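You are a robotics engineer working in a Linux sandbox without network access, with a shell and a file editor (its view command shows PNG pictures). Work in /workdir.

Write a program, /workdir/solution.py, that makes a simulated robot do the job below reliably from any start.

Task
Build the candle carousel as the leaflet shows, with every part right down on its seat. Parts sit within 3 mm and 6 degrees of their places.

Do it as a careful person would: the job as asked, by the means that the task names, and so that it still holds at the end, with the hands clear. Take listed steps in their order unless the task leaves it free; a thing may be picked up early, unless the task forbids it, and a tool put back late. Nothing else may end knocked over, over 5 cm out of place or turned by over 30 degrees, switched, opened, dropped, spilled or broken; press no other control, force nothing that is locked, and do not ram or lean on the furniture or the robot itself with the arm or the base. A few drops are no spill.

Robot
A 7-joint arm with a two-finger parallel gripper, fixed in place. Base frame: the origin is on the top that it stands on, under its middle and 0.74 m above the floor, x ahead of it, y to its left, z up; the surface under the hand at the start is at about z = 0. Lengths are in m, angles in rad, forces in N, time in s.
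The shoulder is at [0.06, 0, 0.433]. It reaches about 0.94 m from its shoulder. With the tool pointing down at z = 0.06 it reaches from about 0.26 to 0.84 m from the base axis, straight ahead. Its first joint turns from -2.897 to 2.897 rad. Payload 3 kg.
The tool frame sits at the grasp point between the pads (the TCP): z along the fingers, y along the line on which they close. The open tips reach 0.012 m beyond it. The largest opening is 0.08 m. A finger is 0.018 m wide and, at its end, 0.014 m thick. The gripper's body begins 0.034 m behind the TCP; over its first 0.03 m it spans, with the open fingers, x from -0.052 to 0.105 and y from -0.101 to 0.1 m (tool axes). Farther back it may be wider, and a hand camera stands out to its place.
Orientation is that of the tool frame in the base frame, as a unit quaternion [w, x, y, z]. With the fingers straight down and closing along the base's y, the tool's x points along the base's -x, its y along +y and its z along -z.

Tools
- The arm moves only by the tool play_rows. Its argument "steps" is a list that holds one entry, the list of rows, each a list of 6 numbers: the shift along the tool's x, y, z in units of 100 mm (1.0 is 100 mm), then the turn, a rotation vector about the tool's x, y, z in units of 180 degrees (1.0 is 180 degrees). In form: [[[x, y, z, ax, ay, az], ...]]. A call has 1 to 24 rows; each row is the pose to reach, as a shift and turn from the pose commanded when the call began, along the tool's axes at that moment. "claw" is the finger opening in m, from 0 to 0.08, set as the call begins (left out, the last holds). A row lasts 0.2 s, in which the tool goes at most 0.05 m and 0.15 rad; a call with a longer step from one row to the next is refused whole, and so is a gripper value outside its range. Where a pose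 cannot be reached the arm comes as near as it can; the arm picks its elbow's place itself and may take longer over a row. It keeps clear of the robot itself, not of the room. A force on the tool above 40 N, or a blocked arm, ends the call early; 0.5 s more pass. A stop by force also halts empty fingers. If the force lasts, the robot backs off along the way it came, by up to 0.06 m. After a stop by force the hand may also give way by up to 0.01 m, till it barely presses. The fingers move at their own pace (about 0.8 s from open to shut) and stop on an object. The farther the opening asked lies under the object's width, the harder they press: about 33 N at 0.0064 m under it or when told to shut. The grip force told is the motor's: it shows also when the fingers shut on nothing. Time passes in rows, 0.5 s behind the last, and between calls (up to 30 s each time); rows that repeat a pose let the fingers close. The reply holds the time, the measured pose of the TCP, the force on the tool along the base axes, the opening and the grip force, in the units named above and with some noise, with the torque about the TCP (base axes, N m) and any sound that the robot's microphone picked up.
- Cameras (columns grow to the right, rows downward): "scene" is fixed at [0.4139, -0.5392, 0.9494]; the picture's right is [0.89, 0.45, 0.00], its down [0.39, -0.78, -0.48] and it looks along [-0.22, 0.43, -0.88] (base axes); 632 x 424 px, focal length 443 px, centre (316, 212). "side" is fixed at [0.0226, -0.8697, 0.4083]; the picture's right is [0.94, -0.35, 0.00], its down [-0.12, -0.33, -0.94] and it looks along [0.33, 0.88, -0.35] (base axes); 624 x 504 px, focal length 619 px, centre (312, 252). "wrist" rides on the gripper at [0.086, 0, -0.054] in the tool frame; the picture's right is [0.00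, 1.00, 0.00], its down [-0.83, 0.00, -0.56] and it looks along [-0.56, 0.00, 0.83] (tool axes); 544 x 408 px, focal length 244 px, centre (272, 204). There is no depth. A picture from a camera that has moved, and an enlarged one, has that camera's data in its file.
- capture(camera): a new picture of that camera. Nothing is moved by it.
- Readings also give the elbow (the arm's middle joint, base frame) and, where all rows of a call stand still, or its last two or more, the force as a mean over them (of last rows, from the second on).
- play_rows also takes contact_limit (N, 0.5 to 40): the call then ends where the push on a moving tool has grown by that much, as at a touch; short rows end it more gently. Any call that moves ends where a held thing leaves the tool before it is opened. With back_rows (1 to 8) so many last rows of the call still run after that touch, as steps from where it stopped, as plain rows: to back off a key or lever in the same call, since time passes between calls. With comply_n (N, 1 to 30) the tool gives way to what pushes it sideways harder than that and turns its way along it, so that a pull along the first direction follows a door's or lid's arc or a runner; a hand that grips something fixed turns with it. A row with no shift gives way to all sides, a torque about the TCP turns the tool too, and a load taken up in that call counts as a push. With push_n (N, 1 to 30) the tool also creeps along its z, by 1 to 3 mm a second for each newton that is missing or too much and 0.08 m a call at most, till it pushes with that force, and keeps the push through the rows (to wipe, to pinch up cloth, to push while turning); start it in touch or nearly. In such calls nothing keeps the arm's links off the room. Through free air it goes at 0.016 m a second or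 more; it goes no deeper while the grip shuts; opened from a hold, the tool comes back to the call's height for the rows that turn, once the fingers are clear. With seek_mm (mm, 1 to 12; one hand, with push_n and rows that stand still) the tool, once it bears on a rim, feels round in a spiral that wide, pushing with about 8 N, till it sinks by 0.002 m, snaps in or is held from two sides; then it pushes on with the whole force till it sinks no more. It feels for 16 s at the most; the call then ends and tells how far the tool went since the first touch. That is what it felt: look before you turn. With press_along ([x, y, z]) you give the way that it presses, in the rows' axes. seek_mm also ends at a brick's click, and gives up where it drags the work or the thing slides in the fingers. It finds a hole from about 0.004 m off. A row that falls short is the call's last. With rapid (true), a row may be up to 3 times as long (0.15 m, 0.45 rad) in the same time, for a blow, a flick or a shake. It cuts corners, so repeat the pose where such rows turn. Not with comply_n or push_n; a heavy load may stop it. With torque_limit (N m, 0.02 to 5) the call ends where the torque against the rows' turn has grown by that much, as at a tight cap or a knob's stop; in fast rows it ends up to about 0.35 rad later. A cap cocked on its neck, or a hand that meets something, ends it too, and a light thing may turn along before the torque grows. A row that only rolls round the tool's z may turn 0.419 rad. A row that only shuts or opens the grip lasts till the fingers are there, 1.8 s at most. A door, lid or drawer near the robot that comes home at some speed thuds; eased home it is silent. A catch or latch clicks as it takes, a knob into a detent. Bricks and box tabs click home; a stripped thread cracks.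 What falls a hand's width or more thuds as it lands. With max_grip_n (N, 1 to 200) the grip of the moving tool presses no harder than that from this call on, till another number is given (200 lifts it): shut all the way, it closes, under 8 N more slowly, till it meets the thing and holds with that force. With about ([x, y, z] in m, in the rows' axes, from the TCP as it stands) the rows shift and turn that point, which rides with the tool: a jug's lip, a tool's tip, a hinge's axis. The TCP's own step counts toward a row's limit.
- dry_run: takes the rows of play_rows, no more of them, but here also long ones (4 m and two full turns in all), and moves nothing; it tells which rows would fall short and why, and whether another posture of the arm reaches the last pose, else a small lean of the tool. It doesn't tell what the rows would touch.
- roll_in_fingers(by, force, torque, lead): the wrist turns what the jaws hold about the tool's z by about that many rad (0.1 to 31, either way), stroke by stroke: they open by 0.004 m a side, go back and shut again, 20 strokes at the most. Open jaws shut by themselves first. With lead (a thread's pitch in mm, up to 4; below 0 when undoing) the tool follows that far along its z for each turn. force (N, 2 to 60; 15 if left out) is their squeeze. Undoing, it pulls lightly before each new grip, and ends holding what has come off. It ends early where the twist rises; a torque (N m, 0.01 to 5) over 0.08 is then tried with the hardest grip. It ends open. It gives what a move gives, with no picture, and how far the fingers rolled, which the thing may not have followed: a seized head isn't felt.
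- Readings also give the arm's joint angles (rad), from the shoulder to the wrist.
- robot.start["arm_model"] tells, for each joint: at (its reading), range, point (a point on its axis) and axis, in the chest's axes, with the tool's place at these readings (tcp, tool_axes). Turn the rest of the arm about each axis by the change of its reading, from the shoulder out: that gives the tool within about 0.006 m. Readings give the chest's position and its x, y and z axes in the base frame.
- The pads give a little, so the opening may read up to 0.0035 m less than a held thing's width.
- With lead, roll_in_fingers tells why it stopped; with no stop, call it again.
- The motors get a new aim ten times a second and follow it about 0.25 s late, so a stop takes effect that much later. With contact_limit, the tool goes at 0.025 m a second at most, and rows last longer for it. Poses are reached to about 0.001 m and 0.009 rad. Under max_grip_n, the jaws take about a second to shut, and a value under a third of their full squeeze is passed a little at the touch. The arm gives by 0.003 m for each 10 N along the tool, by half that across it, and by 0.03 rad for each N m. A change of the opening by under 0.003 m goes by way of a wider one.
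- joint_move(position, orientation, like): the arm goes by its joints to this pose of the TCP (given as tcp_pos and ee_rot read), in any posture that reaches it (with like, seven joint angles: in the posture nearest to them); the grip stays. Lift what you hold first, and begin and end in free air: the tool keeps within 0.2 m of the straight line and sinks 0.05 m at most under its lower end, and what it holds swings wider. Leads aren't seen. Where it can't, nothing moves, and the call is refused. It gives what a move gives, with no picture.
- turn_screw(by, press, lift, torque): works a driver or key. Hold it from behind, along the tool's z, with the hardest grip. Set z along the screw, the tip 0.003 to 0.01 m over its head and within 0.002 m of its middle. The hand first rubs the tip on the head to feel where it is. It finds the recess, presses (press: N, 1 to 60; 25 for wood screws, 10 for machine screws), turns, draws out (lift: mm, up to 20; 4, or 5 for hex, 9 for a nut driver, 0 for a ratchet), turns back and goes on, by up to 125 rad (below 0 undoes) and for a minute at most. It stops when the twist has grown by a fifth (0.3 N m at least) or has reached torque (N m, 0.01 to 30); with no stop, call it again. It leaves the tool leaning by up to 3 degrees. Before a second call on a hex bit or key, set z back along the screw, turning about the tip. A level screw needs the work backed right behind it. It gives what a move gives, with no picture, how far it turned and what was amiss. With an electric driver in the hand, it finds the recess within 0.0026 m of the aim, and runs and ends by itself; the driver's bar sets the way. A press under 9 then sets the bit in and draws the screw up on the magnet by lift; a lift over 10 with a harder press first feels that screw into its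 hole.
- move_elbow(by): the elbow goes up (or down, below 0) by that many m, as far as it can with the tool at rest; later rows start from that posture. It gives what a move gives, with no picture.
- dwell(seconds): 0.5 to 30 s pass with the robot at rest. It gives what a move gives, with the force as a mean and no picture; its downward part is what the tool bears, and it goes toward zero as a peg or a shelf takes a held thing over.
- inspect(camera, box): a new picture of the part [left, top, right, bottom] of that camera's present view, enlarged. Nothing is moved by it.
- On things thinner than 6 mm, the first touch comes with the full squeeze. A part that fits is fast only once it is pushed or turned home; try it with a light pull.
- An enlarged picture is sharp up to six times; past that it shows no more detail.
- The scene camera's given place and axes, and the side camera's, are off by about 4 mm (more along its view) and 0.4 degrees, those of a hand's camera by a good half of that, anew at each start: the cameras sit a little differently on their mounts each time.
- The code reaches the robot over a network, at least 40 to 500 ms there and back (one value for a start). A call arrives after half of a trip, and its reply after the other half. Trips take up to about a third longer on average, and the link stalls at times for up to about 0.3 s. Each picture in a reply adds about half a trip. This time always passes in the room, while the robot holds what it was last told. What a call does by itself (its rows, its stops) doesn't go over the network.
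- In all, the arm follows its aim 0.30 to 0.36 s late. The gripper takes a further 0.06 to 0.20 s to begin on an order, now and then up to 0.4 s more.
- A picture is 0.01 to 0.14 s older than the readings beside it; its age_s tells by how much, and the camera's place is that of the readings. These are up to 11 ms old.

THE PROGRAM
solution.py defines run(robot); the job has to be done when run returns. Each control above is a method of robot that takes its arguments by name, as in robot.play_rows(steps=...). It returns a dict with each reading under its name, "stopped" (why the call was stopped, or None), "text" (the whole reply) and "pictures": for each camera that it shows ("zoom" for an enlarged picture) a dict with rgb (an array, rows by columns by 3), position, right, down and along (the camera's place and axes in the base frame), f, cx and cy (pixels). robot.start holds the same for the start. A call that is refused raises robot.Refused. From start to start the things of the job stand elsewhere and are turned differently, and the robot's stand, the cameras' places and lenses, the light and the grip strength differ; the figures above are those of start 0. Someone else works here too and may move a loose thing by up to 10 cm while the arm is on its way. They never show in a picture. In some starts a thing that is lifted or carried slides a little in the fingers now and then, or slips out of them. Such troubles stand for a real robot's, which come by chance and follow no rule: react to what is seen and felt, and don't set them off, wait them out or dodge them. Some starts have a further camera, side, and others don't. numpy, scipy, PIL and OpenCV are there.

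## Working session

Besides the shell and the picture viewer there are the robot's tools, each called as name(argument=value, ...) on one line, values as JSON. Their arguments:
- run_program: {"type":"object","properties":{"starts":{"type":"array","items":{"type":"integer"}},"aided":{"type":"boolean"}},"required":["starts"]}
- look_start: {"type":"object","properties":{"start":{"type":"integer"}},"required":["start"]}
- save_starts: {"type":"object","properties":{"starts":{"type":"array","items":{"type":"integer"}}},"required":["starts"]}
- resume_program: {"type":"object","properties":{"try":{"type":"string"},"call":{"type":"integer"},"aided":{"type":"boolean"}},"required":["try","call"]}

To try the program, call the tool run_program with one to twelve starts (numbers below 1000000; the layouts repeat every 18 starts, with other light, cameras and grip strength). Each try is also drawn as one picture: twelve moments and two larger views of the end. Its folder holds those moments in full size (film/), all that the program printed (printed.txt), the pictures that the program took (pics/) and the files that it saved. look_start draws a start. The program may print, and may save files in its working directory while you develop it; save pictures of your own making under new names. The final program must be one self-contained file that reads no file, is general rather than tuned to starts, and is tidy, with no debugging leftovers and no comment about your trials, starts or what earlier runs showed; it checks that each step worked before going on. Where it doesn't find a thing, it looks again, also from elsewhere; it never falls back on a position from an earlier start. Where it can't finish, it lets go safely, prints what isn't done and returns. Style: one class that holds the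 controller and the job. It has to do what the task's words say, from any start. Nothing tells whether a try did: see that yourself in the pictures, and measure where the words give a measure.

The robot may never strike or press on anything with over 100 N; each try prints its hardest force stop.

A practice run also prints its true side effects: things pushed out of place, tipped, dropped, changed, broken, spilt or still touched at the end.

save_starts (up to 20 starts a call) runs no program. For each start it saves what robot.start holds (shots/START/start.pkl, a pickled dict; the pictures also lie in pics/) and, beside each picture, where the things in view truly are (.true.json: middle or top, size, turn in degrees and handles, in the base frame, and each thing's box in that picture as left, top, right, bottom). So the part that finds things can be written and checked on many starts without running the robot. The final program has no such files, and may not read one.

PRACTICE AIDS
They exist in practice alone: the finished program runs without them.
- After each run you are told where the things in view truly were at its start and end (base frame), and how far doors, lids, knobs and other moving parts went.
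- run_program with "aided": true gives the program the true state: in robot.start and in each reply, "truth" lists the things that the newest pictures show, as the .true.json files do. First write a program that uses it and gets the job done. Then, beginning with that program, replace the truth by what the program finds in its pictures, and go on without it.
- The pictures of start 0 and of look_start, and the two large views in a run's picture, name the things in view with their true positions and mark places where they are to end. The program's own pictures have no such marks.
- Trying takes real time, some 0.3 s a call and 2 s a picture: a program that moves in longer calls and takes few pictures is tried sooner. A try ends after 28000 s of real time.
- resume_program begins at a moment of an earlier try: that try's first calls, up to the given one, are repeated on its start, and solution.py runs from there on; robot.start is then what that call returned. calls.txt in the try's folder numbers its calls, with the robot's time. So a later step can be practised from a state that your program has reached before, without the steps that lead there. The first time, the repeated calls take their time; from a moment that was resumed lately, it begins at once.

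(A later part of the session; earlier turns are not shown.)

```bash
cd /workdir && wc -l src/*.py && cat src/j_robot.py
```

```text
  161 src/a_kin.py
   36 src/b_solid.py
   92 src/c_body.py
  152 src/d_cam.py
  128 src/e_kinds.py
   71 src/f_find.py
  231 src/g_plan.py
   62 src/h_grips.py
  161 src/i_fit.py
  573 src/j_robot.py
 1667 total


# ---------------------------------------------------------------- the job

# How far a thing may be expected to be shifted and turned from where it is thought to be.
ON_TABLE = np.array([0.01, 0.01, 0.001, 0.004, 0.004, 0.2])
ON_SEAT = np.array([0.001, 0.001, 0.002, 0.015, 0.015, 0.2])
IN_HAND = np.array([0.0005, 0.0008, 0.0005, 0.02, 0.01, 0.02])
WIDE_SEARCH = (0.006, 0.002, 0.0006)
NARROW_SEARCH = (0.002, 0.0006)
HOVER = 0.005
NUDGES = np.vstack([np.zeros((2, 3)), polar(0.002, np.array([0, 2, 4, 1, 3, 5]) * np.pi / 3)])
TRIES = 7


def tool_of(reading):
    return pose(reading["tcp_pos"], Rotation.from_quat(np.roll(reading["ee_rot"], -1)).as_matrix())


class CarouselBuilder:
    """Drives the robot, keeps track of the things on the table, and builds the carousel."""

    def __init__(self, robot):
        self.robot = robot
        self.things = []
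        self.held = self.hold = None
        self.note(robot.start)
        self.camera = make_view(robot.start["pictures"]["wrist"])
        self.mount = np.linalg.inv(self.tool) @ self.camera.told
        self.camera_fix = np.eye(4)
        self.tint, self.level = None, 0.0
        self.extent = np.array([[-2.0, -2.0], [2.0, 2.0]])
        self.steps = leaflet_steps()

    # ------------------------------------------------------------ moving

    def note(self, reply):
        """Takes the readings from a reply; tells whether the move ran to its end."""
        self.reading, self.tool = reply, tool_of(reply)
        self.q, self.gap = np.array(reply["joint angles"]), reply["finger_gap"]
        if self.held:
            self.held.pose = self.tool @ self.hold
            if self.gap < 0.002:
                part, self.held = self.held, None
                self.miss(part, "has slipped out of the fingers")
        return not reply["stopped"]

    def play(self, tools, **options):
        """Leads the tool through poses, counted from where it is now."""
        moves = np.linalg.inv(self.tool) @ tools
        rows = np.c_[moves[:, :3, 3] * 10, turn_vector(moves[:, :3, :3]) / np.pi]
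        return self.note(self.robot.play_rows(steps=[rows.tolist()], **options))

    def slide(self, *targets, step=0.012, **options):
        """Moves the tool along straight lines; tells whether it got there."""
        lines = list(zip((self.tool, *targets), targets))
        counts = np.array([max(apart(a, b) / step, angle_between(a, b) / 0.07) for a, b in lines])
        counts = 1 + (counts / max(1, counts.sum() / 20)).astype(int)
        self.play(np.concatenate([between(a, b, n + 1)[1:] for (a, b), n in zip(lines, counts)]), **options)
        return apart(self.tool, targets[-1]) < 0.0025

    def set_fingers(self, opening):
        self.play(self.tool[None], claw=float(min(opening, 0.08)))

    def back_out(self, stroke):
        self.slide(shifted(self.tool, stroke.rise * UP), shifted(self.tool, stroke.out), step=0.008)

    def scene(self, without=(), also=()):
        spheres = [carried(t.pose, t.kind.balls) for t in self.others(*without) + list(also)]
        load = carried(self.hold, self.held.kind.balls) if self.held else np.zeros((0, 4))
        return Record(balls=np.vstack([PEDESTAL_BALLS, *spheres]), extent=self.extent, load=load, gap=self.gap)

    def travel(self, goal):
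        """Takes the arm through free air to a posture."""
        route = plan_route(self.q, goal, self.scene(), self.hold[:3, 2] if self.held else None)
        if route is None:
            raise RuntimeError("the arm finds no free way")
        for q in [q for a, b in zip(route, route[1:]) for q in legs(a, b)]:
            tool = link_poses(q)[4]
            orientation = np.roll(Rotation.from_matrix(tool[:3, :3]).as_quat(), 1)
            if not self.note(self.robot.joint_move(position=tool[:3, 3].tolist(),
                                                   orientation=orientation.tolist(), like=q.tolist())):
                raise RuntimeError(f"the arm was stopped on its way ({self.reading['stopped']})")

    # ------------------------------------------------------------ keeping track

    def one(self, what):
        return next(t for t in self.things if t.kind is what)

    def others(self, *left_out):
        return [t for t in self.things if t is not self.held and all(t is not o for o in left_out)]

    def riders(self, thing):
        return [t for t in self.things if t.host is thing]

    def hiding(self, thing):
        """The things that may stand between the camera and a thing."""
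        return [t for t in self.things if t is not thing and t.host is not thing and not t.lost]

    def put(self, thing, place):
        """Records a thing's new place; what sits on it goes along."""
        for rider in self.riders(thing):
            self.put(rider, place @ np.linalg.inv(thing.pose) @ rider.pose)
        thing.pose = place

    def miss(self, thing, why):
        thing.lost = True
        raise RuntimeError(f"the {thing.kind.name} {why}")

    def vacant(self, points, thing=None):
        """Which points of the table no other thing is known to stand on."""
        free = norm(points[:, :2]) > 0.125
        for other in (t for t in self.others(thing) if not t.host and not t.lost):
            if other.kind is LEAFLET:
                local = apply(np.linalg.inv(other.pose), points)
                free &= (local[:, 0] < 0) | (abs(local[:, 1]) > 0.2)
            else:
                spheres = carried(other.pose, other.kind.balls) * [1, 1, 0, 1]
                free &= ball_room(np.c_[points * [1, 1, 0], np.full(len(points), 0.005)][:, None], spheres) > 0
        return free

    # ------------------------------------------------------------ looking

    def picture(self, points=None):
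        """A view from the hand's camera, enlarged around the points if there are any."""
        if points is None:
            view = make_view(self.robot.capture(camera="wrist")["pictures"]["wrist"])
        else:
            self.camera.pose, size = self.tool @ self.mount @ self.camera_fix, self.camera.size
            pixels = np.clip(project(self.camera, points)[0], 0, size)
            box = size * np.clip(((np.ptp(pixels, axis=0) + 24) / size).max(), 1 / 6, 0.98)
            corner = np.clip((pixels.min(0) + pixels.max(0) - box) / 2, 0, size - box)
            reply = self.robot.inspect(camera="wrist", box=np.r_[corner, corner + box].tolist())
            view = make_view(reply["pictures"]["zoom"])
        view.pose, view.gap = view.told @ self.camera_fix, self.gap
        view.tool = self.tool = view.told @ np.linalg.inv(self.mount)
        if self.tint is not None:
            name_colours(view, self.tint)
        if self.held:
            self.held.pose = self.tool @ self.hold
        return view

    def look_at(self, thing):
        """A wide view and a close-up of a thing, from where the hand is."""
        return [self.picture(), self.picture(apply(thing.pose, thing.kind.hull.corners))]

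    def survey(self):
        """Views of the whole table from high above it."""
        views = []
        for radius, lean, angles in ((0.36, 0.4, (15, 90, 60, 30, 0, -30, -60, -90)), (0.5, 0.2, (-50, 20, 55))):
            for angle in np.radians(angles):
                tool = pose(SHOULDER * [1, 1, 0] + polar(radius, angle, 0.42), tool_axes(angle + np.pi, lean))
                cost, q = plan_postures(tool[None], self.scene())
                if np.isfinite(cost):
                    self.travel(q)
                    views.append(self.picture())
        return views

    def look_around(self, point, distance):
        """Views of a point from four sides."""
        yaws, leans, ranges = np.array(block(np.arange(-8, 8) * np.pi / 8, np.arange(-0.5, 1.01, 0.25),
                                             distance * np.array([1, 1.3]))).T
        axes = tool_axes(np.arctan2(*(SHOULDER - point)[1::-1]) + yaws, leans)
        sight = unit(self.mount[:3, 2] - 0.15 * self.mount[:3, 1])
        tools = pose(point - axes @ self.mount[:3, 3] - ranges[:, None] * (axes @ sight), axes)
        cost, views = ranges / distance + tightness(tool_room(tools, self.scene()), 0.02, FAR), []
        for yaw, lean in ((0, 0.9), (-1.5, 0.5), (np.pi, 0), (1.5, 0.5)):
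            unlike = 2 * wrap(yaws - yaw) ** 2 + 4 * (leans - lean) ** 2
            chosen = choose(stroke_options(tools[None], self.scene(), self.gap, cost + unlike))
            if chosen:
                self.travel(chosen[1][0].q)
                views.append(self.picture())
        return views

    def refine(self, thing, views, least=0.55):
        """Corrects the place of a resting thing from its outline.

        Tells whether it was seen there, or gives None if too little of that place is in sight.
        """
        what, others = loaded(thing, self.riders(thing)), self.hiding(thing)
        play = (ON_SEAT if thing.host else ON_TABLE).copy()
        if not what.period and abs(thing.pose[2, 2]) > 0.99:
            play[5] = 1e-5
        fits = [fit(views, what, settled(thing), others, play, reaches) for reaches in (NARROW_SEARCH, WIDE_SEARCH)]
        result = max(fits, key=lambda f: f.found)
        if thing.kind in (BASE, TURNTABLE):
            spin = about(2, peg_turn(views, thing.kind, result.pose, others + self.riders(thing)))
            spun = fit(views, what, result.pose @ pose(rotation=spin), others, play, NARROW_SEARCH)
            result = spun if spun.found > result.found - 0.04 else result
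        self.last_fit = result
        if result.visible < 30:
            return None
        if result.found > least:
            self.put(thing, result.pose)
        return bool(result.found > least)

    def locate(self, thing, views):
        """Measures the place of a resting thing, and first that of what it sits on."""
        if thing.host and self.refine(thing.host, views, least=0.4) is False:
            self.miss(thing.host, "is not where it was")
        if not self.refine(thing, views):
            self.miss(thing, "is not seen at its place")

    def check_neighbours(self, view, *known):
        """Makes sure that no loose thing near the hand has been moved."""
        for thing in self.others(self.one(LEAFLET), *known):
            if not thing.host and apart(thing.pose, self.tool) < 0.35:
                result = fit([view], loaded(thing, self.riders(thing)), thing.pose, self.hiding(thing),
                             ON_TABLE, WIDE_SEARCH)
                if result.visible > 40 and result.found < 0.3:
                    self.miss(thing, "is not where it was")

    def check_hold(self, views):
        """Measures how the held part sits in the fingers; it may have slid in them."""
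        fits = [fit(views, self.held.kind, self.held.pose, self.hiding(self.held), IN_HAND * slack, reaches, self.tool)
                for slack, reaches in ((1, NARROW_SEARCH), (4, (0.004,) + NARROW_SEARCH), (10, (0.012,) + WIDE_SEARCH))]
        result = fits[np.argmax([f.found - 0.02 * rank for rank, f in enumerate(fits)])]
        self.last_fit = result
        if result.found < 0.5:
            raise RuntimeError(f"the {self.held.kind.name} is not seen clearly in the fingers")
        self.held.pose, self.hold = result.pose, np.linalg.inv(self.tool) @ result.pose

    def take_stock(self):
        """Finds the table, the leaflet and all the parts."""
        self.things = []
        self.slide(shifted(self.tool, UP * max(0.42 - self.tool[2, 3], 0)), step=0.04, claw=0.08)
        views = self.survey()
        self.tint = table_tint(views)
        for view in views:
            name_colours(view, self.tint)
        self.extent = table_extent(views)
        for what in (LEAFLET, BASE, FULL_RACK, FAN, TURNTABLE, CROSS, GNOME, TREE, CUP, CUP, CUP, CUP):
            found = search(views, what, self.extent, self.vacant)
            if not found or found[0].score < 0.4:
                raise RuntimeError(f"the {what.name} was not found")
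            self.things.append(make_thing(RACK if what is FULL_RACK else what, found[0].pose))
        rack = self.one(RACK)
        for seat in seats(PILLAR, RACK, RACK_PEGS, 12) + seats(CANDLE, RACK, RACK_SOCKETS, 10):
            self.things.append(make_thing(seat.kind, rack.pose @ seat.local))
            self.things[-1].host, self.things[-1].seat = rack, seat
        self.calibrate(views)
        for thing in self.others(self.one(LEAFLET)):
            if not thing.host:
                self.refine(thing, views)

    def calibrate(self, views):
        """Finds how the camera really sits on the hand, from views of the base from all sides."""
        base = self.one(BASE)
        near = self.look_around(middle_of(BASE, base.pose), 0.22)
        self.refine(base, near + views, least=0.1)
        result = fit(near + views, BASE, base.pose, self.hiding(base), ON_TABLE, (0.006,) + WIDE_SEARCH,
                     camera_play=np.repeat([0.003, 0.006], 3))
        if result.found < 0.7:
            raise RuntimeError("the views of the base do not agree")
        self.camera_fix = self.camera_fix @ result.camera
        self.level = result.pose[2, 3]
        for thing in self.things:
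            thing.rest = shifted(thing.rest, self.level * UP)
        self.put(base, result.pose)

    def recognise(self, thing, views, area):
        """Looks for a thing anywhere in an area of the views; tells whether it is there."""
        before = Record(**vars(thing))
        what = loaded(thing, self.riders(thing))
        for found in search(views, what, area, lambda points: self.vacant(points, thing), rest=pose(self.level * UP)):
            alike = found.pose @ symmetries(what)
            self.put(thing, alike[np.einsum("nij,ij->n", alike[:, :3, :3], before.pose[:3, :3]).argmax()])
            thing.host, thing.seat, thing.rest = None, None, thing.pose
            if found.score > 0.35 and self.refine(thing, views):
                return True
        self.put(thing, before.pose)
        thing.host, thing.seat, thing.rest = before.host, before.seat, before.rest
        return False

    def find_again(self, thing):
        """Looks for a lost thing around its last place, then all over the table."""
        middle = middle_of(thing.kind, settled(thing))
        views = self.look_around(middle, 0.32)
        nearby = np.clip(middle[:2] + [[-0.16], [0.16]], *self.extent)
        if not (self.refine(thing, views, least=0.65) or self.recognise(thing, views, nearby)
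                or self.recognise(thing, views + self.survey(), self.extent)):
            raise RuntimeError(f"the {thing.kind.name} is nowhere to be seen")
        thing.lost = False

    # ------------------------------------------------------------ picking and placing

    def reach_for(self, thing, stroke, opening):
        """Brings the open fingers round a thing."""
        grip = np.linalg.inv(thing.pose) @ stroke.end
        self.set_fingers(opening)
        self.travel(stroke.q)
        views = self.look_at(thing)
        self.locate(thing, views)
        self.check_neighbours(views[0], thing, thing.host)
        end = thing.pose @ grip
        if apart(end, stroke.end) > 0.008 or angle_between(end, stroke.end) > 0.15:
            raise RuntimeError(f"the {thing.kind.name} stands otherwise than was planned for")
        if not self.slide(shifted(end, stroke.out), shifted(end, stroke.rise * UP), end, contact_limit=5):
            self.slide(shifted(end, stroke.out))
            self.miss(thing, "was not reached")
        if self.refine(thing, [self.picture()], least=0.4) is False or apart(thing.pose @ grip, end) > 0.004:
            self.back_out(stroke)
            self.miss(thing, "is not between the fingers")

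    def pick(self, part, stroke, width):
        self.reach_for(part, stroke, width + 0.014)
        self.set_fingers(0)
        if abs(self.gap + 0.001 - width) > 0.003:
            self.set_fingers(width + 0.014)
            self.back_out(stroke)
            self.miss(part, "was not caught by the fingers")
        self.held, self.hold = part, np.linalg.inv(self.tool) @ part.pose
        part.host = part.seat = None
        self.back_out(stroke)

    def seat_pose(self, seat):
        return self.one(seat.host).pose @ seat.local if seat.host else seat.local

    def seat_options(self, seat, grips, scene, widths):
        place, away = self.seat_pose(seat), 0.02 if seat.depths[0] > 0.02 else 0.045
        return stroke_options(place @ grips, scene, widths + 0.01, 0, seat.depths[0] + HOVER, away,
                              carried(place, seat.kind.balls))

    def plan_fetch(self, part, seat, without=()):
        """The stroke and the width of a grip on a part that suits the seat too, or None."""
        what, scene = part.kind, self.scene([part, *without])
        grips = symmetries(what) @ what.grips[:, None]
        lift = 0.008 + (part.seat.depths[0] if part.seat else 0.01)
        taking = stroke_options(part.pose @ grips, scene, what.widths + 0.014, what.grip_costs[:, None],
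                                lift, 0.04, carried(part.pose, what.balls))
        chosen = choose(taking, self.seat_options(seat, grips, scene, what.widths))
        return chosen and (chosen[1][0], what.widths[chosen[0]])

    def fetch(self, part, seat):
        """Picks a part up for a seat; tells whether there is a grip for that."""
        plan = self.plan_fetch(part, seat)
        if plan:
            self.pick(part, *plan)
        return bool(plan)

    def aligned(self, seat):
        """The tool pose at which the held part sits on the seat, with the least turn from the present one."""
        what, goal = self.held.kind, self.seat_pose(seat)
        offset = yaw_of(np.linalg.inv(goal) @ self.held.pose)
        if what.period and seat.host:
            offset -= wrap(offset, what.period)
        return goal @ pose(rotation=about(2, offset)) @ np.linalg.inv(self.hold)

    def sight(self, seat):
        """Looks at the held part and at what it is to sit on."""
        views = self.look_at(self.held)
        self.check_hold(views)
        if seat.host:
            self.locate(self.one(BASE), views)
        if seat.host is TURNTABLE:
            self.refine(self.one(TURNTABLE), views, least=0.7)
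        return views[0]

    def engage(self, seat, top, bottom):
        """Slides the held part from one height over its seat down to another; tells whether it went."""
        force, beyond = (12, 0.008) if seat.host and not bottom else (6, 0.004)
        for nudge in NUDGES:
            self.slide(shifted(self.aligned(seat), (top + HOVER) * UP), contact_limit=8)
            self.sight(seat)
            end = shifted(self.aligned(seat), nudge)
            self.slide(shifted(end, (top + 0.003) * UP), shifted(end, (bottom - beyond) * UP),
                       step=0.002, contact_limit=force)
            short = (self.tool - end)[2, 3] - bottom
            print("   short %.1f" % (short * 1000), self.reading["contact_force"])
            if -0.005 < short < 0.0025 or (seat.kind is FAN and short < top - 0.005):
                return True
        return False

    def place(self, seat):
        """Sets the held part right down on a seat, lets go, and sees that it sits there."""
        part, grips = self.held, symmetries(self.held.kind) @ np.linalg.inv(self.hold)
        chosen = choose(self.seat_options(seat, grips[None], self.scene(), self.gap))
        if not chosen:
            raise RuntimeError(f"the {part.kind.name} cannot be set down as it is held")
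        stroke = chosen[1][0]
        self.last_stroke = stroke
        self.travel(stroke.q)
        self.check_neighbours(self.sight(seat), self.one(BASE))
        try:
            bottoms = [*(seat.depths[1:] + HOVER + 0.004), 0]
            if not all(self.engage(seat, top, bottom) for top, bottom in zip(seat.depths, bottoms)):
                raise RuntimeError(f"the {part.kind.name} does not go down on its seat")
            self.held = None
            self.set_fingers(self.gap + 0.01)
        finally:
            down = (stroke.end - self.tool)[2, 3] * UP
            self.slide(shifted(self.tool, down + stroke.rise * UP), shifted(self.tool, down + stroke.out), step=0.008)
        if seat.host:
            part.host, part.seat = self.one(seat.host), seat
        part.rest = np.eye(4)
        part.pose = settled(part)
        self.locate(part, self.look_at(part))

    def free_spot(self, thing, avoid=()):
        """A seat on the open table, within easy reach and near a thing."""
        spots = plane_grid(self.extent[0] + 0.1, self.extent[1] - 0.15, 0.02, self.level).reshape(-1, 3)
        spots = spots[(abs(norm((spots - SHOULDER)[:, :2]) - 0.43) < 0.13) & self.vacant(spots, thing)]
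        size = norm(thing.kind.hull.corners[:, :2]).max()
        room = ball_room(np.c_[spots, np.full(len(spots), size)][:, None], self.scene([thing], avoid).balls)
        cost = tightness(room, 0.01, 0.1) + 2 * norm(spots - thing.pose[:3, 3])
        return seats(thing.kind, None, [spots[cost.argmin()] * 1000], 2)[0]

    def set_aside(self, part, avoid=()):
        spot = self.free_spot(part, avoid)
        if not self.held and not self.fetch(part, spot):
            raise RuntimeError(f"the fingers cannot get at the {part.kind.name}")
        self.place(spot)

    # ------------------------------------------------------------ siting the base

    def site_cost(self, site, staying):
        """How hard it would be to fit the cups with the base at a site."""
        standing = [make_thing(BASE, site)] + [make_thing(s.kind, site @ s.local)
                                               for step in self.steps[:4] for s in step if s.host is BASE]
        scene = self.scene(self.others(*staying), standing)
        total = 0.0
        for seat in self.steps[4]:
            ends = site @ seat.local @ symmetries(CUP) @ CUP.grips[:, None]
            chosen = choose(stroke_options(ends, scene, 0.029, CUP.grip_costs[:, None], 0.015, 0.045))
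            if chosen is None:
                return np.inf
            total += chosen[1][0].cost + CUP.grip_costs[chosen[0]]
        return total

    def in_the_way(self, site, things):
        """The things that the base would brush on its way to a site."""
        track = between(self.one(BASE).pose, site, 12)[:, None, :2, 3]
        hit = []
        for thing in things:
            spheres = carried(thing.pose, thing.kind.balls)
            room = (norm(spheres[:, :2] - track) - spheres[:, 3]).min(1) - 0.113
            if room.min() < min(0.014, room[0] - 0.001):
                hit.append(thing)
        return hit

    def choose_site(self):
        """A place and turn for the base at which the arm gets at all its pins."""
        base = self.one(BASE)
        small = [t for t in self.things if t.kind in (CUP, GNOME, TREE)]
        bulky, staying = self.others(base, *small), [t for t in self.things if t.kind in (LEAFLET, RACK, CANDLE, FAN)]
        middle = base.pose[:2, 3]
        spots = plane_grid(middle - 0.2, middle + 0.21, 0.02).reshape(-1, 3)
        spots = np.array([p for p in spots if not self.in_the_way(pose(p), bulky)])
        outward = (spots - SHOULDER)[:, :2]
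        room = ball_room(np.c_[spots, np.full(len(spots), 0.113)][:, None],
                         np.vstack([carried(t.pose, t.kind.balls) for t in staying]))
        effort = 2 * norm(spots[:, :2] - middle) + [0.4 * len(self.in_the_way(pose(p), small)) for p in spots]
        guess = effort + 40 * np.maximum(0.33 - norm(outward), 0) + 40 * np.maximum(0.04 - room, 0)
        best = Record(cost=np.inf, site=base.pose)
        for rank, i in enumerate(np.argsort(guess)[:30]):
            if best.cost < 0.25 * rank + 1:
                break
            for offset in (0, -0.25, 0.25):
                site = pose(spots[i], about(2, np.arctan2(*outward[i, ::-1]) + np.pi / 4 + offset))
                cost = effort[i] + self.site_cost(site, staying)
                if cost < best.cost:
                    best = Record(cost=cost, site=site)
        print("site", best.site[:3, 3], yaw_of(best.site), best.cost, rank)
        return best.site

    def drag_base(self, site):
        """Takes the base by its axle and one peg, and slides it towards a site."""
        base = self.one(BASE)
        self.set_fingers(0.08)
        start, scene = settled(base), self.scene([base])
        move = np.r_[(site - start)[:2, 3], wrap(yaw_of(site) - yaw_of(start), BASE.period)]
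        rise, best = np.linspace(0.06, 0, 4)[:, None] * UP, Record(cost=np.inf)
        for share in (1, 0.5, 0.25):
            track = moved(start, np.linspace(share, 0, 12)[:, None] * move)
            for grip in BASE.grips:
                tools = np.vstack([shifted(track[0] @ grip, rise), track @ grip, shifted(start @ grip, rise[::-1])])
                cost = 4 * (1 - share) + 8 * (grip[2, 0] - 0.2) ** 2 + tightness(tool_room(tools, scene).min(), *HAND_ROOM)
                if cost < best.cost:
                    arm_cost, q = plan_postures(tools, scene)
                    if cost + arm_cost < best.cost:
                        best = Record(cost=cost + arm_cost, q=q, end=start @ grip, rise=0.02, out=rise[0], share=share)
        if np.isinf(best.cost):
            raise RuntimeError("the base cannot be reached")
        self.reach_for(base, best, 0.08)
        self.set_fingers(0.064)
        if self.gap > 0.07:
            grip = np.linalg.inv(base.pose) @ self.tool
            self.play(moved(base.pose, np.linspace(0, best.share, 25)[1:, None] * move) @ grip)
            print("drag gap", self.gap, self.reading["contact_force"])
            self.put(base, self.tool @ np.linalg.inv(grip))
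        self.set_fingers(0.08)
        self.back_out(best)
        self.locate(base, [self.picture()])

    def set_base(self, site):
        """Clears the way to a site and brings the base there."""
        base = self.one(BASE)
        for _ in range(4):
            if self.held:
                self.set_aside(self.held, [make_thing(BASE, site)])
            if apart(base.pose, site) < 0.008 and abs(wrap(yaw_of(site) - yaw_of(base.pose), BASE.period)) < 0.08:
                return
            for thing in self.in_the_way(site, [t for t in self.things if t.kind in (CUP, GNOME, TREE)]):
                self.set_aside(thing, [make_thing(BASE, site)])
            self.drag_base(site)

    # ------------------------------------------------------------ building

    def loose_parts(self):
        return [t for t in self.others() if t.kind not in (BASE, RACK, LEAFLET) and (not t.host or t.host.kind is RACK)]

    def make_room(self, part, seat):
        """Moves a part into the open, or else the neighbour that keeps the hand from it or from its seat."""
        spot = self.free_spot(part)
        near = sorted(self.loose_parts(), key=lambda t: min(apart(t.pose, part.pose), apart(t.pose, self.seat_pose(seat))))
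        for count, thing in enumerate(near[:7], 1):
            gone = near[:count]
            if self.plan_fetch(part, seat, gone) or (
                    self.plan_fetch(part, spot, gone) and self.plan_fetch(make_thing(part.kind, spot.local), seat, gone)):
                return self.set_aside(thing)
        raise RuntimeError(f"the hand cannot bring the {part.kind.name} to its seat")

    def fill(self, seat):
        """Brings a part of the right kind to a seat."""
        for _ in range(5):
            if any(t.seat is seat for t in self.things):
                return
            parts = sorted((t for t in self.loose_parts() if t.kind is seat.kind),
                           key=lambda t: apart(t.pose, self.one(BASE).pose))
            if self.held or any(self.fetch(part, seat) for part in parts):
                self.place(seat)
            else:
                self.make_room(parts[0], seat)
        raise RuntimeError(f"there is no room for the hand around the {seat.kind.name}")

    def persist(self, action, *arguments):
        """Carries an action out; after a mishap, finds what is lost and tries again."""
        for attempt in range(TRIES):
            try:
                if attempt:
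                    self.note(self.robot.dwell(seconds=1))
                for thing in self.things:
                    if thing.lost:
                        self.find_again(thing)
                if self.held and attempt in (2, 4):
                    self.set_aside(self.held)
                return action(*arguments)
            except (RuntimeError, self.robot.Refused) as mishap:
                print(f"Trying again: {mishap}.")
        raise RuntimeError("too many mishaps in a row")

    def look_over(self):
        """Looks at the carousel from all sides and sees that each part sits on its seat."""
        base = self.one(BASE)
        views = self.look_around(base.pose[:3, 3] + 0.09 * UP, 0.28)
        self.locate(base, views)
        for part in self.things:
            if part.host and part.host.kind is not RACK and self.refine(part, views, least=0.45) is False:
                self.miss(part, "is not seen on its seat")

    def build(self):
        self.persist(self.take_stock)
        self.persist(self.set_base, self.choose_site())
        for step in self.steps:
            for seat in step:
                if seat.kind is FAN:
                    self.persist(self.look_over)
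                self.persist(self.fill, seat)
        self.persist(self.look_over)


def run(robot):
    CarouselBuilder(robot).build()
```

```bash
cd /workdir && cat src/a_kin.py src/b_solid.py src/c_body.py src/d_cam.py
```

```text
from types import SimpleNamespace as Record

import cv2
import numpy as np
from scipy.spatial import ConvexHull
from scipy.spatial.transform import Rotation

UP = np.array([0.0, 0.0, 1.0])

# ---------------------------------------------------------------- the arm

SHOULDER = np.array([0.06, 0.0, 0.433])
UPPER_ARM = np.array([0.0825, 0.0, 0.316])
FOREARM = np.array([-0.0825, 0.0, 0.384])
WRIST_TO_TCP = np.array([-0.088, 0.0, 0.207])
JOINT_LOW = np.array([-2.862, -1.727, -2.862, 0.105, -2.862, -0.575, -3.647])
JOINT_HIGH = np.array([2.862, 1.727, 2.862, 3.036, 2.862, 3.124, 2.076])


def about(axis, angle):
    """Rotation matrices about the x (0), y (1) or z (2) axis, for any array of angles."""
    angle = np.asarray(angle, float)
    i, j = (axis + 1) % 3, (axis + 2) % 3
    m = np.zeros(angle.shape + (3, 3))
    m[..., axis, axis] = 1
    m[..., i, i] = m[..., j, j] = np.cos(angle)
    m[..., j, i] = np.sin(angle)
    m[..., i, j] = -np.sin(angle)
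    return m


def turn(vector):
    return Rotation.from_rotvec(vector).as_matrix()


def turn_vector(matrix):
    return Rotation.from_matrix(matrix).as_rotvec()


def norm(v):
    return np.linalg.norm(v, axis=-1)


def unit(v):
    return v / np.maximum(norm(v), 1e-12)[..., None]


def wrap(angle, period=2 * np.pi):
    return (angle + period / 2) % period - period / 2


def pose(position=(0, 0, 0), rotation=np.eye(3)):
    """4 x 4 pose matrices; both arguments broadcast."""
    position, rotation = np.asarray(position, float), np.asarray(rotation, float)
    m = np.zeros(np.broadcast_shapes(position.shape[:-1], rotation.shape[:-2]) + (4, 4))
    m[..., :3, :3], m[..., :3, 3], m[..., 3, 3] = rotation, position, 1
    return m


def apply(m, points):
    """Points (n, 3) carried by poses (..., 4, 4)."""
    return points @ np.swapaxes(m[..., :3, :3], -1, -2) + m[..., None, :3, 3]


def shifted(m, by):
    return pose(by) @ m


def apart(a, b):
    return norm((a - b)[..., :3, 3])


def angle_between(a, b):
    return norm(turn_vector(a[:3, :3].T @ b[:3, :3]))


def yaw_of(m):
    return np.arctan2(m[..., 1, 0], m[..., 0, 0])


def tool_axes(yaw, lean):
    """Fingers down, the camera's side towards yaw, the wrist leaning away from that side."""
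    return about(2, yaw) @ about(0, np.pi) @ about(1, lean)


def link_poses(q):
    """Poses of the upper arm, the elbow, the forearm, the wrist and the tool."""
    r3 = about(2, q[..., 0]) @ about(1, q[..., 1]) @ about(2, q[..., 2])
    elbow = SHOULDER + r3 @ UPPER_ARM
    r4 = r3 @ about(1, q[..., 3])
    wrist = elbow + r4 @ FOREARM
    r5 = r4 @ about(2, q[..., 4])
    r6 = r5 @ about(1, q[..., 5])
    tool = pose(wrist + r6 @ WRIST_TO_TCP, r6 @ about(2, q[..., 6]))
    return pose(SHOULDER, r3), pose(elbow, r4), pose(wrist, r5), pose(wrist, r6), tool


def postures(tools, step=0.1, margin=0.06):
    """All postures for tool poses (n, 4, 4), sampled over the last joint: (which pose, joints)."""
    q7 = np.arange(JOINT_LOW[6] + margin, JOINT_HIGH[6] - margin, step)
    index, q7 = np.repeat(np.arange(len(tools)), len(q7)), np.tile(q7, len(tools))
    r6 = tools[index, :3, :3] @ about(2, -q7)
    reach = tools[index, :3, 3] - r6 @ WRIST_TO_TCP - SHOULDER
    a, b = norm(UPPER_ARM), norm(FOREARM)
    cosine = (norm(reach) ** 2 - a * a - b * b) / (2 * a * b)
    q4 = np.arccos(np.clip(cosine, -1, 1)) + np.arccos(UPPER_ARM @ FOREARM / (a * b))
    in4 = about(1, -q4) @ UPPER_ARM + FOREARM
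    in6 = np.einsum("nij,ni->nj", r6, reach)
    ratio = in4[:, 2] / np.hypot(in6[:, 0], in6[:, 2])
    keep = np.flatnonzero((cosine < 0.97) & (q4 < JOINT_HIGH[3] - margin) & (abs(ratio) < 1))
    sign, keep = np.repeat([1, -1], len(keep)), np.tile(keep, 2)
    index, q7, r6, q4, in4, in6, ratio = (v[keep] for v in (index, q7, r6, q4, in4, in6, ratio))
    q6 = wrap(sign * np.arccos(ratio) - np.arctan2(in6[:, 0], in6[:, 2]))
    in5 = np.einsum("nij,nj->ni", about(1, q6), in6)
    q5 = wrap(np.arctan2(0, in4[:, 0]) - np.arctan2(in5[:, 1], in5[:, 0]))
    r3 = r6 @ about(1, -q6) @ about(2, -q5) @ about(1, -q4)
    q1, q2 = np.arctan2(r3[:, 1, 2], r3[:, 0, 2]), np.arccos(np.clip(r3[:, 2, 2], -1, 1))
    q3 = np.arctan2(r3[:, 2, 1], -r3[:, 2, 0])
    q = np.vstack([np.c_[q1, q2, q3, q4, q5, q6, q7],
                   np.c_[wrap(q1 + np.pi), -q2, wrap(q3 + np.pi), q4, q5, q6, q7]])
    inside = ((q > JOINT_LOW + margin - 1e-9) & (q < JOINT_HIGH - margin)).all(1)
    return np.tile(index, 2)[inside], q[inside]


def swivel(q):
    """How far the elbow is swung out of the upright plane through shoulder and wrist."""
    links = link_poses(q)
    line = unit(links[2][..., :3, 3] - SHOULDER)
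    side = unit(np.cross(UP, line))
    elbow = links[1][..., :3, 3] - SHOULDER
    return np.arctan2((elbow * side).sum(-1), (elbow * np.cross(line, side)).sum(-1))


def jacobian(q):
    """How the tool shifts (rows 0-2) and turns (rows 3-5) with each joint, for postures (n, 7)."""
    upper, elbow, forearm, wrist, tool = link_poses(q)
    axes = np.stack([np.broadcast_to(UP, (len(q), 3)), about(2, q[:, 0])[:, :, 1], upper[:, :3, 2],
                     upper[:, :3, 1], elbow[:, :3, 2], forearm[:, :3, 1], wrist[:, :3, 2]], 1)
    points = np.stack([link[:, :3, 3] for link in (upper, upper, upper, elbow, wrist, wrist, tool)], 1)
    return np.concatenate([np.cross(axes, points[:, 6:] - points), axes], -1).swapaxes(1, 2)


def follow(q, tool):
    """The postures nearest to q (n, 7) that bring the tool to a pose close by."""
    for _ in range(3):
        now = link_poses(q)[4]
        error = np.c_[tool[..., :3, 3] - now[:, :3, 3],
                      turn_vector(tool[..., :3, :3] @ now[:, :3, :3].swapaxes(1, 2))]
        q = q + (np.linalg.pinv(jacobian(q)) @ error[..., None])[..., 0]
    return q


def joint_room(q):
    return np.minimum(q - JOINT_LOW, JOINT_HIGH - q)


def awkwardness(q):
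    """A cost for a swung-out elbow, twisted links and joints near their limits."""
    tight = np.maximum(1 - joint_room(q) / 0.3, 0)
    twisted = (q - (JOINT_LOW + JOINT_HIGH) / 2) ** 2 @ [0, 0, 0.08, 0, 0.06, 0, 0.02]
    return 0.5 * swivel(q) ** 2 + twisted + 2 * (tight ** 2).sum(-1)


# ---------------------------------------------------------------- shapes (drawn in mm)

def solid(corners):
    """A convex solid with its corners, its face planes and a sphere around it."""
    corners = np.asarray(corners, float) / 1000
    hull = ConvexHull(corners)
    corners = corners[hull.vertices]
    middle = (corners.min(0) + corners.max(0)) / 2
    return Record(corners=corners, planes=np.unique(hull.equations.round(7), axis=0),
                  middle=middle, radius=norm(corners - middle).max())


def carried_solid(place, s):
    return Record(corners=apply(place, s.corners), planes=s.planes @ np.linalg.inv(place),
                  middle=apply(place, s.middle[None])[0], radius=s.radius)


def polar(radius, angle, height=0.0):
    return np.stack(np.broadcast_arrays(radius * np.cos(angle), radius * np.sin(angle), height), -1)


def turned(*profiles, at=(0, 0, 0)):
    """Solids of revolution, one for each convex profile of (radius, height) pairs."""
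    angles = np.arange(64) * np.pi / 32
    return [solid(np.vstack([polar(r, angles, z) for r, z in profile]) + at) for profile in profiles]


def block(xs, ys, zs):
    return [(x, y, z) for x in xs for y in ys for z in zs]


def outside_by(points, solids):
    """Roughly how far points lie outside the solids (below zero: inside)."""
    return np.min([(points @ s.planes[:, :3].T + s.planes[:, 3]).max(1) for s in solids], axis=0, initial=np.inf)


# ---------------------------------------------------------------- the robot's bulk

def balls(*rows):
    """Spheres (x, y, z, radius), given in mm."""
    return np.vstack(rows).astype(float) / 1000


def chain(a, b, step):
    """Spheres in a row from sphere a to sphere b."""
    return np.linspace(a, b, 2 + int(norm(np.subtract(a, b)[:3]) / step))


def ring(radius, height, size, count):
    return np.c_[polar(radius, np.arange(count) * 2 * np.pi / count, height), np.full(count, size)]


def carried(place, spheres):
    centres = apply(place, spheres[:, :3])
    return np.concatenate([centres, np.broadcast_to(spheres[:, 3:], centres.shape[:-1] + (1,))], -1)


LINK_BALLS = (
    balls((0, 0, 120, 62), (0, 0, 180, 62), (0, 0, 250, 62), (82, 55, 316, 58)),
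    balls((0, -55, 0, 58), (-82, 0, 70, 60)),
    balls((0, 0, -240, 58), (0, 30, -195, 55), (0, 75, -140, 36), (0, 88, -90, 34),
          (0, 90, -45, 36), (0, 82, 0, 54), (0, 35, 0, 54)),
    balls((0, -8, 0, 52), (-88, 0, -38, 52), (-88, 0, 10, 50), (-88, 0, 58, 50)))
SHOULDER_BALLS = balls(chain((0, -78, 0, 62), (0, 78, 0, 62), 45))
COLUMN_BALLS = balls(chain((60, 0, 200, 66), (60, 0, 400, 66), 40), (55, 0, 130, 82),
                     (-15, 0, 130, 90))
PEDESTAL_BALLS = balls(
    *[chain((x, -112, 85, 20), (x, 208, 85, 20), 16) for x in (133, 100)],
    *[chain((-190, y, 85, 20), (133, y, 85, 20), 16) for y in (-112, 208)],
    *[chain((-100, y, 85, 20), (70, y, 85, 20), 35) for y in (120, 165)],
    ring(100, 30, 30, 24), chain((-160, 170, 120, 45), (-160, 170, 1000, 45), 50))
HAND_BOXES = np.array([
    [(-21, -102, -66), (21, 102, -34)], [(-27, -102, -80), (27, 102, -55)],
    [(-33, -105, -125), (33, 105, -78)], [(-45, -45, -160), (45, 45, -103)],
    [(-38, -95, -152), (38, 0, -103)], [(-53, -23, -90), (0, 23, -44)],
    [(72, -16, -90), (110, 16, -48)], [(50, -7, -95), (75, 7, -66)],
    [(0, -7, -105), (50, 7, -77)]]) / 1000
FINGER_BOXES = np.array([[(-9, 0, -7), (9, 15, 12)], [(-11, 8, -20), (11, 23, -6)],
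                         [(-11, 14, -34), (11, 27, -18)]]) / 1000
# The fingers may come this much nearer to things than the rest of the hand.
BOX_ALLOWANCE = np.repeat([0, 0.005], [len(HAND_BOXES), 2 * len(FINGER_BOXES)])
FAR = 0.04


def hand_boxes(gap):
    """Low and high corners of boxes around the hand and its fingers, in the tool frame."""
    finger = FINGER_BOXES + [0, gap / 2, 0]
    return np.vstack([HAND_BOXES, finger, np.sort(finger * [1, -1, 1], axis=1)])


def hand_corners(gap):
    return np.vstack([block(*box.T) for box in hand_boxes(gap)])


def hand_room(tools, spheres, gap):
    """Distance (up to FAR) from the hand at poses (n, 4, 4) to spheres (m, 4) or (n, m, 4)."""
    local = (spheres[..., :3] - tools[:, None, :3, 3]) @ tools[:, :3, :3]
    radius = np.broadcast_to(spheres[..., 3], local.shape[:2])
    boxes = hand_boxes(gap)
    outside = np.maximum(boxes[:, 0].min(0) - local, local - boxes[:, 1].max(0)).max(-1)
    which, near = np.nonzero(outside - radius < FAR)
    local, radius = local[which, near].T.astype(np.float32, order="C"), radius[which, near]
    distance, room = np.full(len(radius), np.inf), np.full(len(tools), FAR)
    for (low, high), allowance in zip(boxes[..., None].astype(np.float32), BOX_ALLOWANCE):
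        beyond = np.maximum(np.maximum(low - local, local - high), 0)
        distance = np.minimum(distance, np.sqrt((beyond * beyond).sum(0)) + allowance)
    np.minimum.at(room, which, distance - radius)
    return room


def ball_room(some, others):
    """Least distance between the spheres (n, k, 4) and the spheres (m, 4) or (n, m, 4)."""
    a, b = some[..., :3], others[..., :3]
    square = (a * a).sum(-1)[..., None] + (b * b).sum(-1)[..., None, :] - 2 * a @ np.swapaxes(b, -1, -2)
    gaps = np.sqrt(np.maximum(square, 0)) - some[..., 3:] - others[..., None, :, 3]
    return gaps.min((-1, -2), initial=1.0)


def own_room(q, links, gap):
    """How far the forearm and the hand stay from the robot's own column and upper arm."""
    trunk = np.concatenate([carried(pose(SHOULDER, about(2, q[:, 0])), SHOULDER_BALLS),
                            np.broadcast_to(COLUMN_BALLS, (len(q),) + COLUMN_BALLS.shape)], 1)
    wrist = np.concatenate([carried(links[2], LINK_BALLS[2][2:]), carried(links[3], LINK_BALLS[3])], 1)
    upper = np.concatenate([trunk, carried(links[0], LINK_BALLS[0])], 1)
    folded = hand_room(links[4], carried(links[2], LINK_BALLS[2][:4]), gap)
    return np.minimum.reduce([ball_room(wrist, trunk), hand_room(links[4], upper, gap), folded + 0.01])


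# ---------------------------------------------------------------- pictures

def make_view(picture):
    axes = np.c_[picture["right"], picture["down"], picture["along"]]
    told = pose(picture["position"], Rotation.from_matrix(axes).as_matrix())
    rgb = np.asarray(picture["rgb"], np.float32)
    return Record(rgb=rgb, told=told, pose=told, f=picture["f"], size=np.array(rgb.shape[1::-1]),
                  centre=np.array([picture["cx"], picture["cy"]]) - 0.5)


def project(view, points):
    """Pixels and depths of points."""
    local = (points - view.pose[:3, 3]) @ view.pose[:3, :3]
    depth = local[..., 2]
    return view.centre + view.f * local[..., :2] / np.maximum(depth, 1e-3)[..., None], depth


def rays(view, pixels):
    """Directions through pixels, each one unit of depth long."""
    flat = (pixels - view.centre) / view.f
    return flat @ view.pose[:3, :2].T + view.pose[:3, 2]


def in_frame(view, pixels, border=0):
    return ((pixels >= border) & (pixels <= view.size - 1 - border)).all(-1)


def sample(image, pixels):
    """Interpolated values of an image at a two-dimensional array of pixels."""
    return cv2.remap(image, pixels.astype(np.float32), None, cv2.INTER_LINEAR)


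def depth_of(view, pixels, solids, place):
    """The depth at which each pixel's ray first meets the solids (inf where it misses)."""
    eye = (view.pose[:3, 3] - place[:3, 3]) @ place[:3, :3]
    ways = rays(view, pixels) @ place[:3, :3]
    units, depth = unit(ways), np.full(len(pixels), np.inf)
    for s in solids:
        to = s.middle - eye
        near = np.flatnonzero(to @ to - (units @ to) ** 2 < s.radius ** 2)
        if len(near):
            slope = ways[near] @ s.planes[:, :3].T + 1e-12
            cut = -(s.planes[:, :3] @ eye + s.planes[:, 3]) / slope
            enter = np.where(slope < 0, cut, 0).max(1)
            leave = np.where(slope > 0, cut, np.inf).min(1)
            depth[near] = np.minimum(depth[near], np.where(enter < leave, enter, np.inf))
    return depth


def outline(view, solids, place, spacing):
    """Points (in the solids' own frame) on their joint outline, and its outward normals."""
    points, normals = [np.zeros((0, 3))], [np.zeros((0, 2))]
    for s in solids:
        pixels, depth = project(view, apply(place, s.corners))
        if depth.min() < 0.01 or (pixels.max(0) < 0).any() or (pixels.min(0) > view.size).any():
            continue
        a = cv2.convexHull(pixels.astype(np.float32), returnPoints=False)[:, 0]
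        b = np.roll(a, -1)
        sides = pixels[b] - pixels[a]
        ends = np.cumsum(norm(sides))
        along = np.arange(spacing / 2, ends[-1], spacing)
        k = np.searchsorted(ends, along)
        back = ((ends[k] - along) / norm(sides[k]))[:, None]
        points.append(s.corners[a[k]] * back + s.corners[b[k]] * (1 - back))
        normals.append(unit(sides[k])[:, ::-1] * [1, -1])
    points, normals = np.vstack(points), np.vstack(normals)
    pixels = project(view, apply(place, points))[0]
    keep = in_frame(view, pixels, 5)
    keep[keep] = np.isinf(depth_of(view, (pixels + normals)[keep], solids, place))
    return points[keep], normals[keep]


# Logarithms of red and of blue over green, less those of the table top.
PALETTE = dict(
    table=[(0, 0), (-0.1, -0.1), (0.02, -0.12), (-0.03, 0.1)],
    white=[(0.1, 0.07), (0.11, 0.12), (0.12, 0.01)],
    grey=[(0.07, 0.22), (0.02, 0.35)],
    walnut=[(0.21, 0.08), (0.3, 0.01), (0.38, -0.09), (0.43, -0.19), (0.52, -0.15), (0.52, -0.28)],
    beech=[(0.21, -0.12), (0.26, -0.2), (0.3, -0.26), (0.33, -0.35)],
    oak=[(0.39, -0.3), (0.43, -0.41), (0.48, -0.5)],
    brass=[(0.17, -0.35), (0.26, -0.5), (0.33, -0.65), (0.38, -1.0), (0.55, -0.8)],
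    red=[(0.75, -0.03), (1.1, -0.15)],
    green=[(-0.35, -0.22), (-0.65, -0.45)],
    blue=[(-0.15, 0.45), (-0.3, 0.7)])
COLOURS = [*PALETTE, "glare", "hidden"]
TABLE, WHITE, GREY, GLARE, HIDDEN = map(COLOURS.index, ("table", "white", "grey", "glare", "hidden"))
MISTAKEN = dict(white=dict(grey=0.3, glare=1), grey=dict(white=1, glare=1), walnut=dict(oak=0.5),
                beech=dict(oak=0.3, brass=0.2, glare=0.5), oak=dict(walnut=0.3, beech=0.3, brass=0.2),
                brass=dict(glare=0.9, beech=0.25, oak=0.2), red=dict(walnut=0.15))
MATCH = np.array([[MISTAKEN.get(a, {}).get(b, a == b) for b in COLOURS] for a in COLOURS], float)


def colour_table():
    steps = np.arange(-150, 151) / 100
    grid = np.stack(np.meshgrid(steps, steps, indexing="ij"), -1)
    return np.argmin([norm(grid[:, :, None] - PALETTE[c]).min(-1) for c in PALETTE], axis=0).astype(np.uint8)


COLOUR_TABLE = colour_table()


def tints(view):
    logs = np.log(cv2.GaussianBlur(view.rgb, (0, 0), 0.8 if view.f < 400 else 1.3) + 8)
    return logs[..., ::2] - logs[..., 1:2]


def table_tint(views):
    """The commonest greenish tint in the views."""
    values = np.vstack([tints(v)[::4, ::4].reshape(-1, 2) for v in views])
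    counts, red, blue = np.histogram2d(*values.T, (50, 100), ((-0.28, -0.03), (-0.5, 0)))
    i, j = np.unravel_index(cv2.GaussianBlur(counts, (0, 0), 2).argmax(), counts.shape)
    return np.median(values[norm(values - [red[i], blue[j]]) < 0.05], axis=0)


def name_colours(view, tint):
    """Gives each pixel the number of its colour, and marks where the robot's own hand is."""
    index = np.clip((tints(view) - tint) * 100 + 150.5, 0, 300).astype(int)
    view.colours = COLOUR_TABLE[index[..., 0], index[..., 1]]
    view.colours[(view.colours == WHITE) & (view.rgb[..., 1] < 60)] = GREY
    view.colours[(view.rgb[..., 0] > 243) & (view.rgb[..., 1] > 235)] = GLARE
    view.hand, view.past_hand = hand_solids(view.gap), view.colours.copy()
    for piece in view.hand:
        pixels = project(view, apply(view.tool, piece.corners))[0]
        cv2.fillConvexPoly(view.past_hand, cv2.convexHull(pixels.round().astype(np.int32)), HIDDEN)


def hand_solids(gap):
    """Convex pieces that cover what the hand's camera sees of the hand."""
    half = gap * 500
    pad = block((-10.5, 10.5), (half - 0.7, half + 17), (-8.5, 13.5))
    shank = block((-11, 11), (half + 3, half + 18), (-3,)) + block((-13, 13), (half + 8, half + 29), (-22, -40))
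    pieces = [np.array(p) * [1, side, 1] for p in (pad, shank) for side in (1, -1)]
    return [solid(p) for p in pieces + [block((-22, 22), (-100, 100), (-32, -60))]]


def colours_at(view, pixels, past_hand=False):
    """The colour numbers at pixels; outside the picture nothing is known."""
    index = np.clip(pixels + 0.5, 0, view.size - 1).astype(int)
    colours = view.past_hand if past_hand else view.colours
    return np.where(in_frame(view, pixels), colours[index[..., 1], index[..., 0]], HIDDEN)


def share_showing(views, points, colours):
    """For each point, the share of the views that show the colour there, and how many show anything."""
    hits, seen = np.zeros((2,) + points.shape[:-1])
    for view in views:
        found = colours_at(view, project(view, points)[0], True)
        hits += MATCH[colours, found]
        seen += found != HIDDEN
    return hits / np.maximum(seen, 1), seen
```

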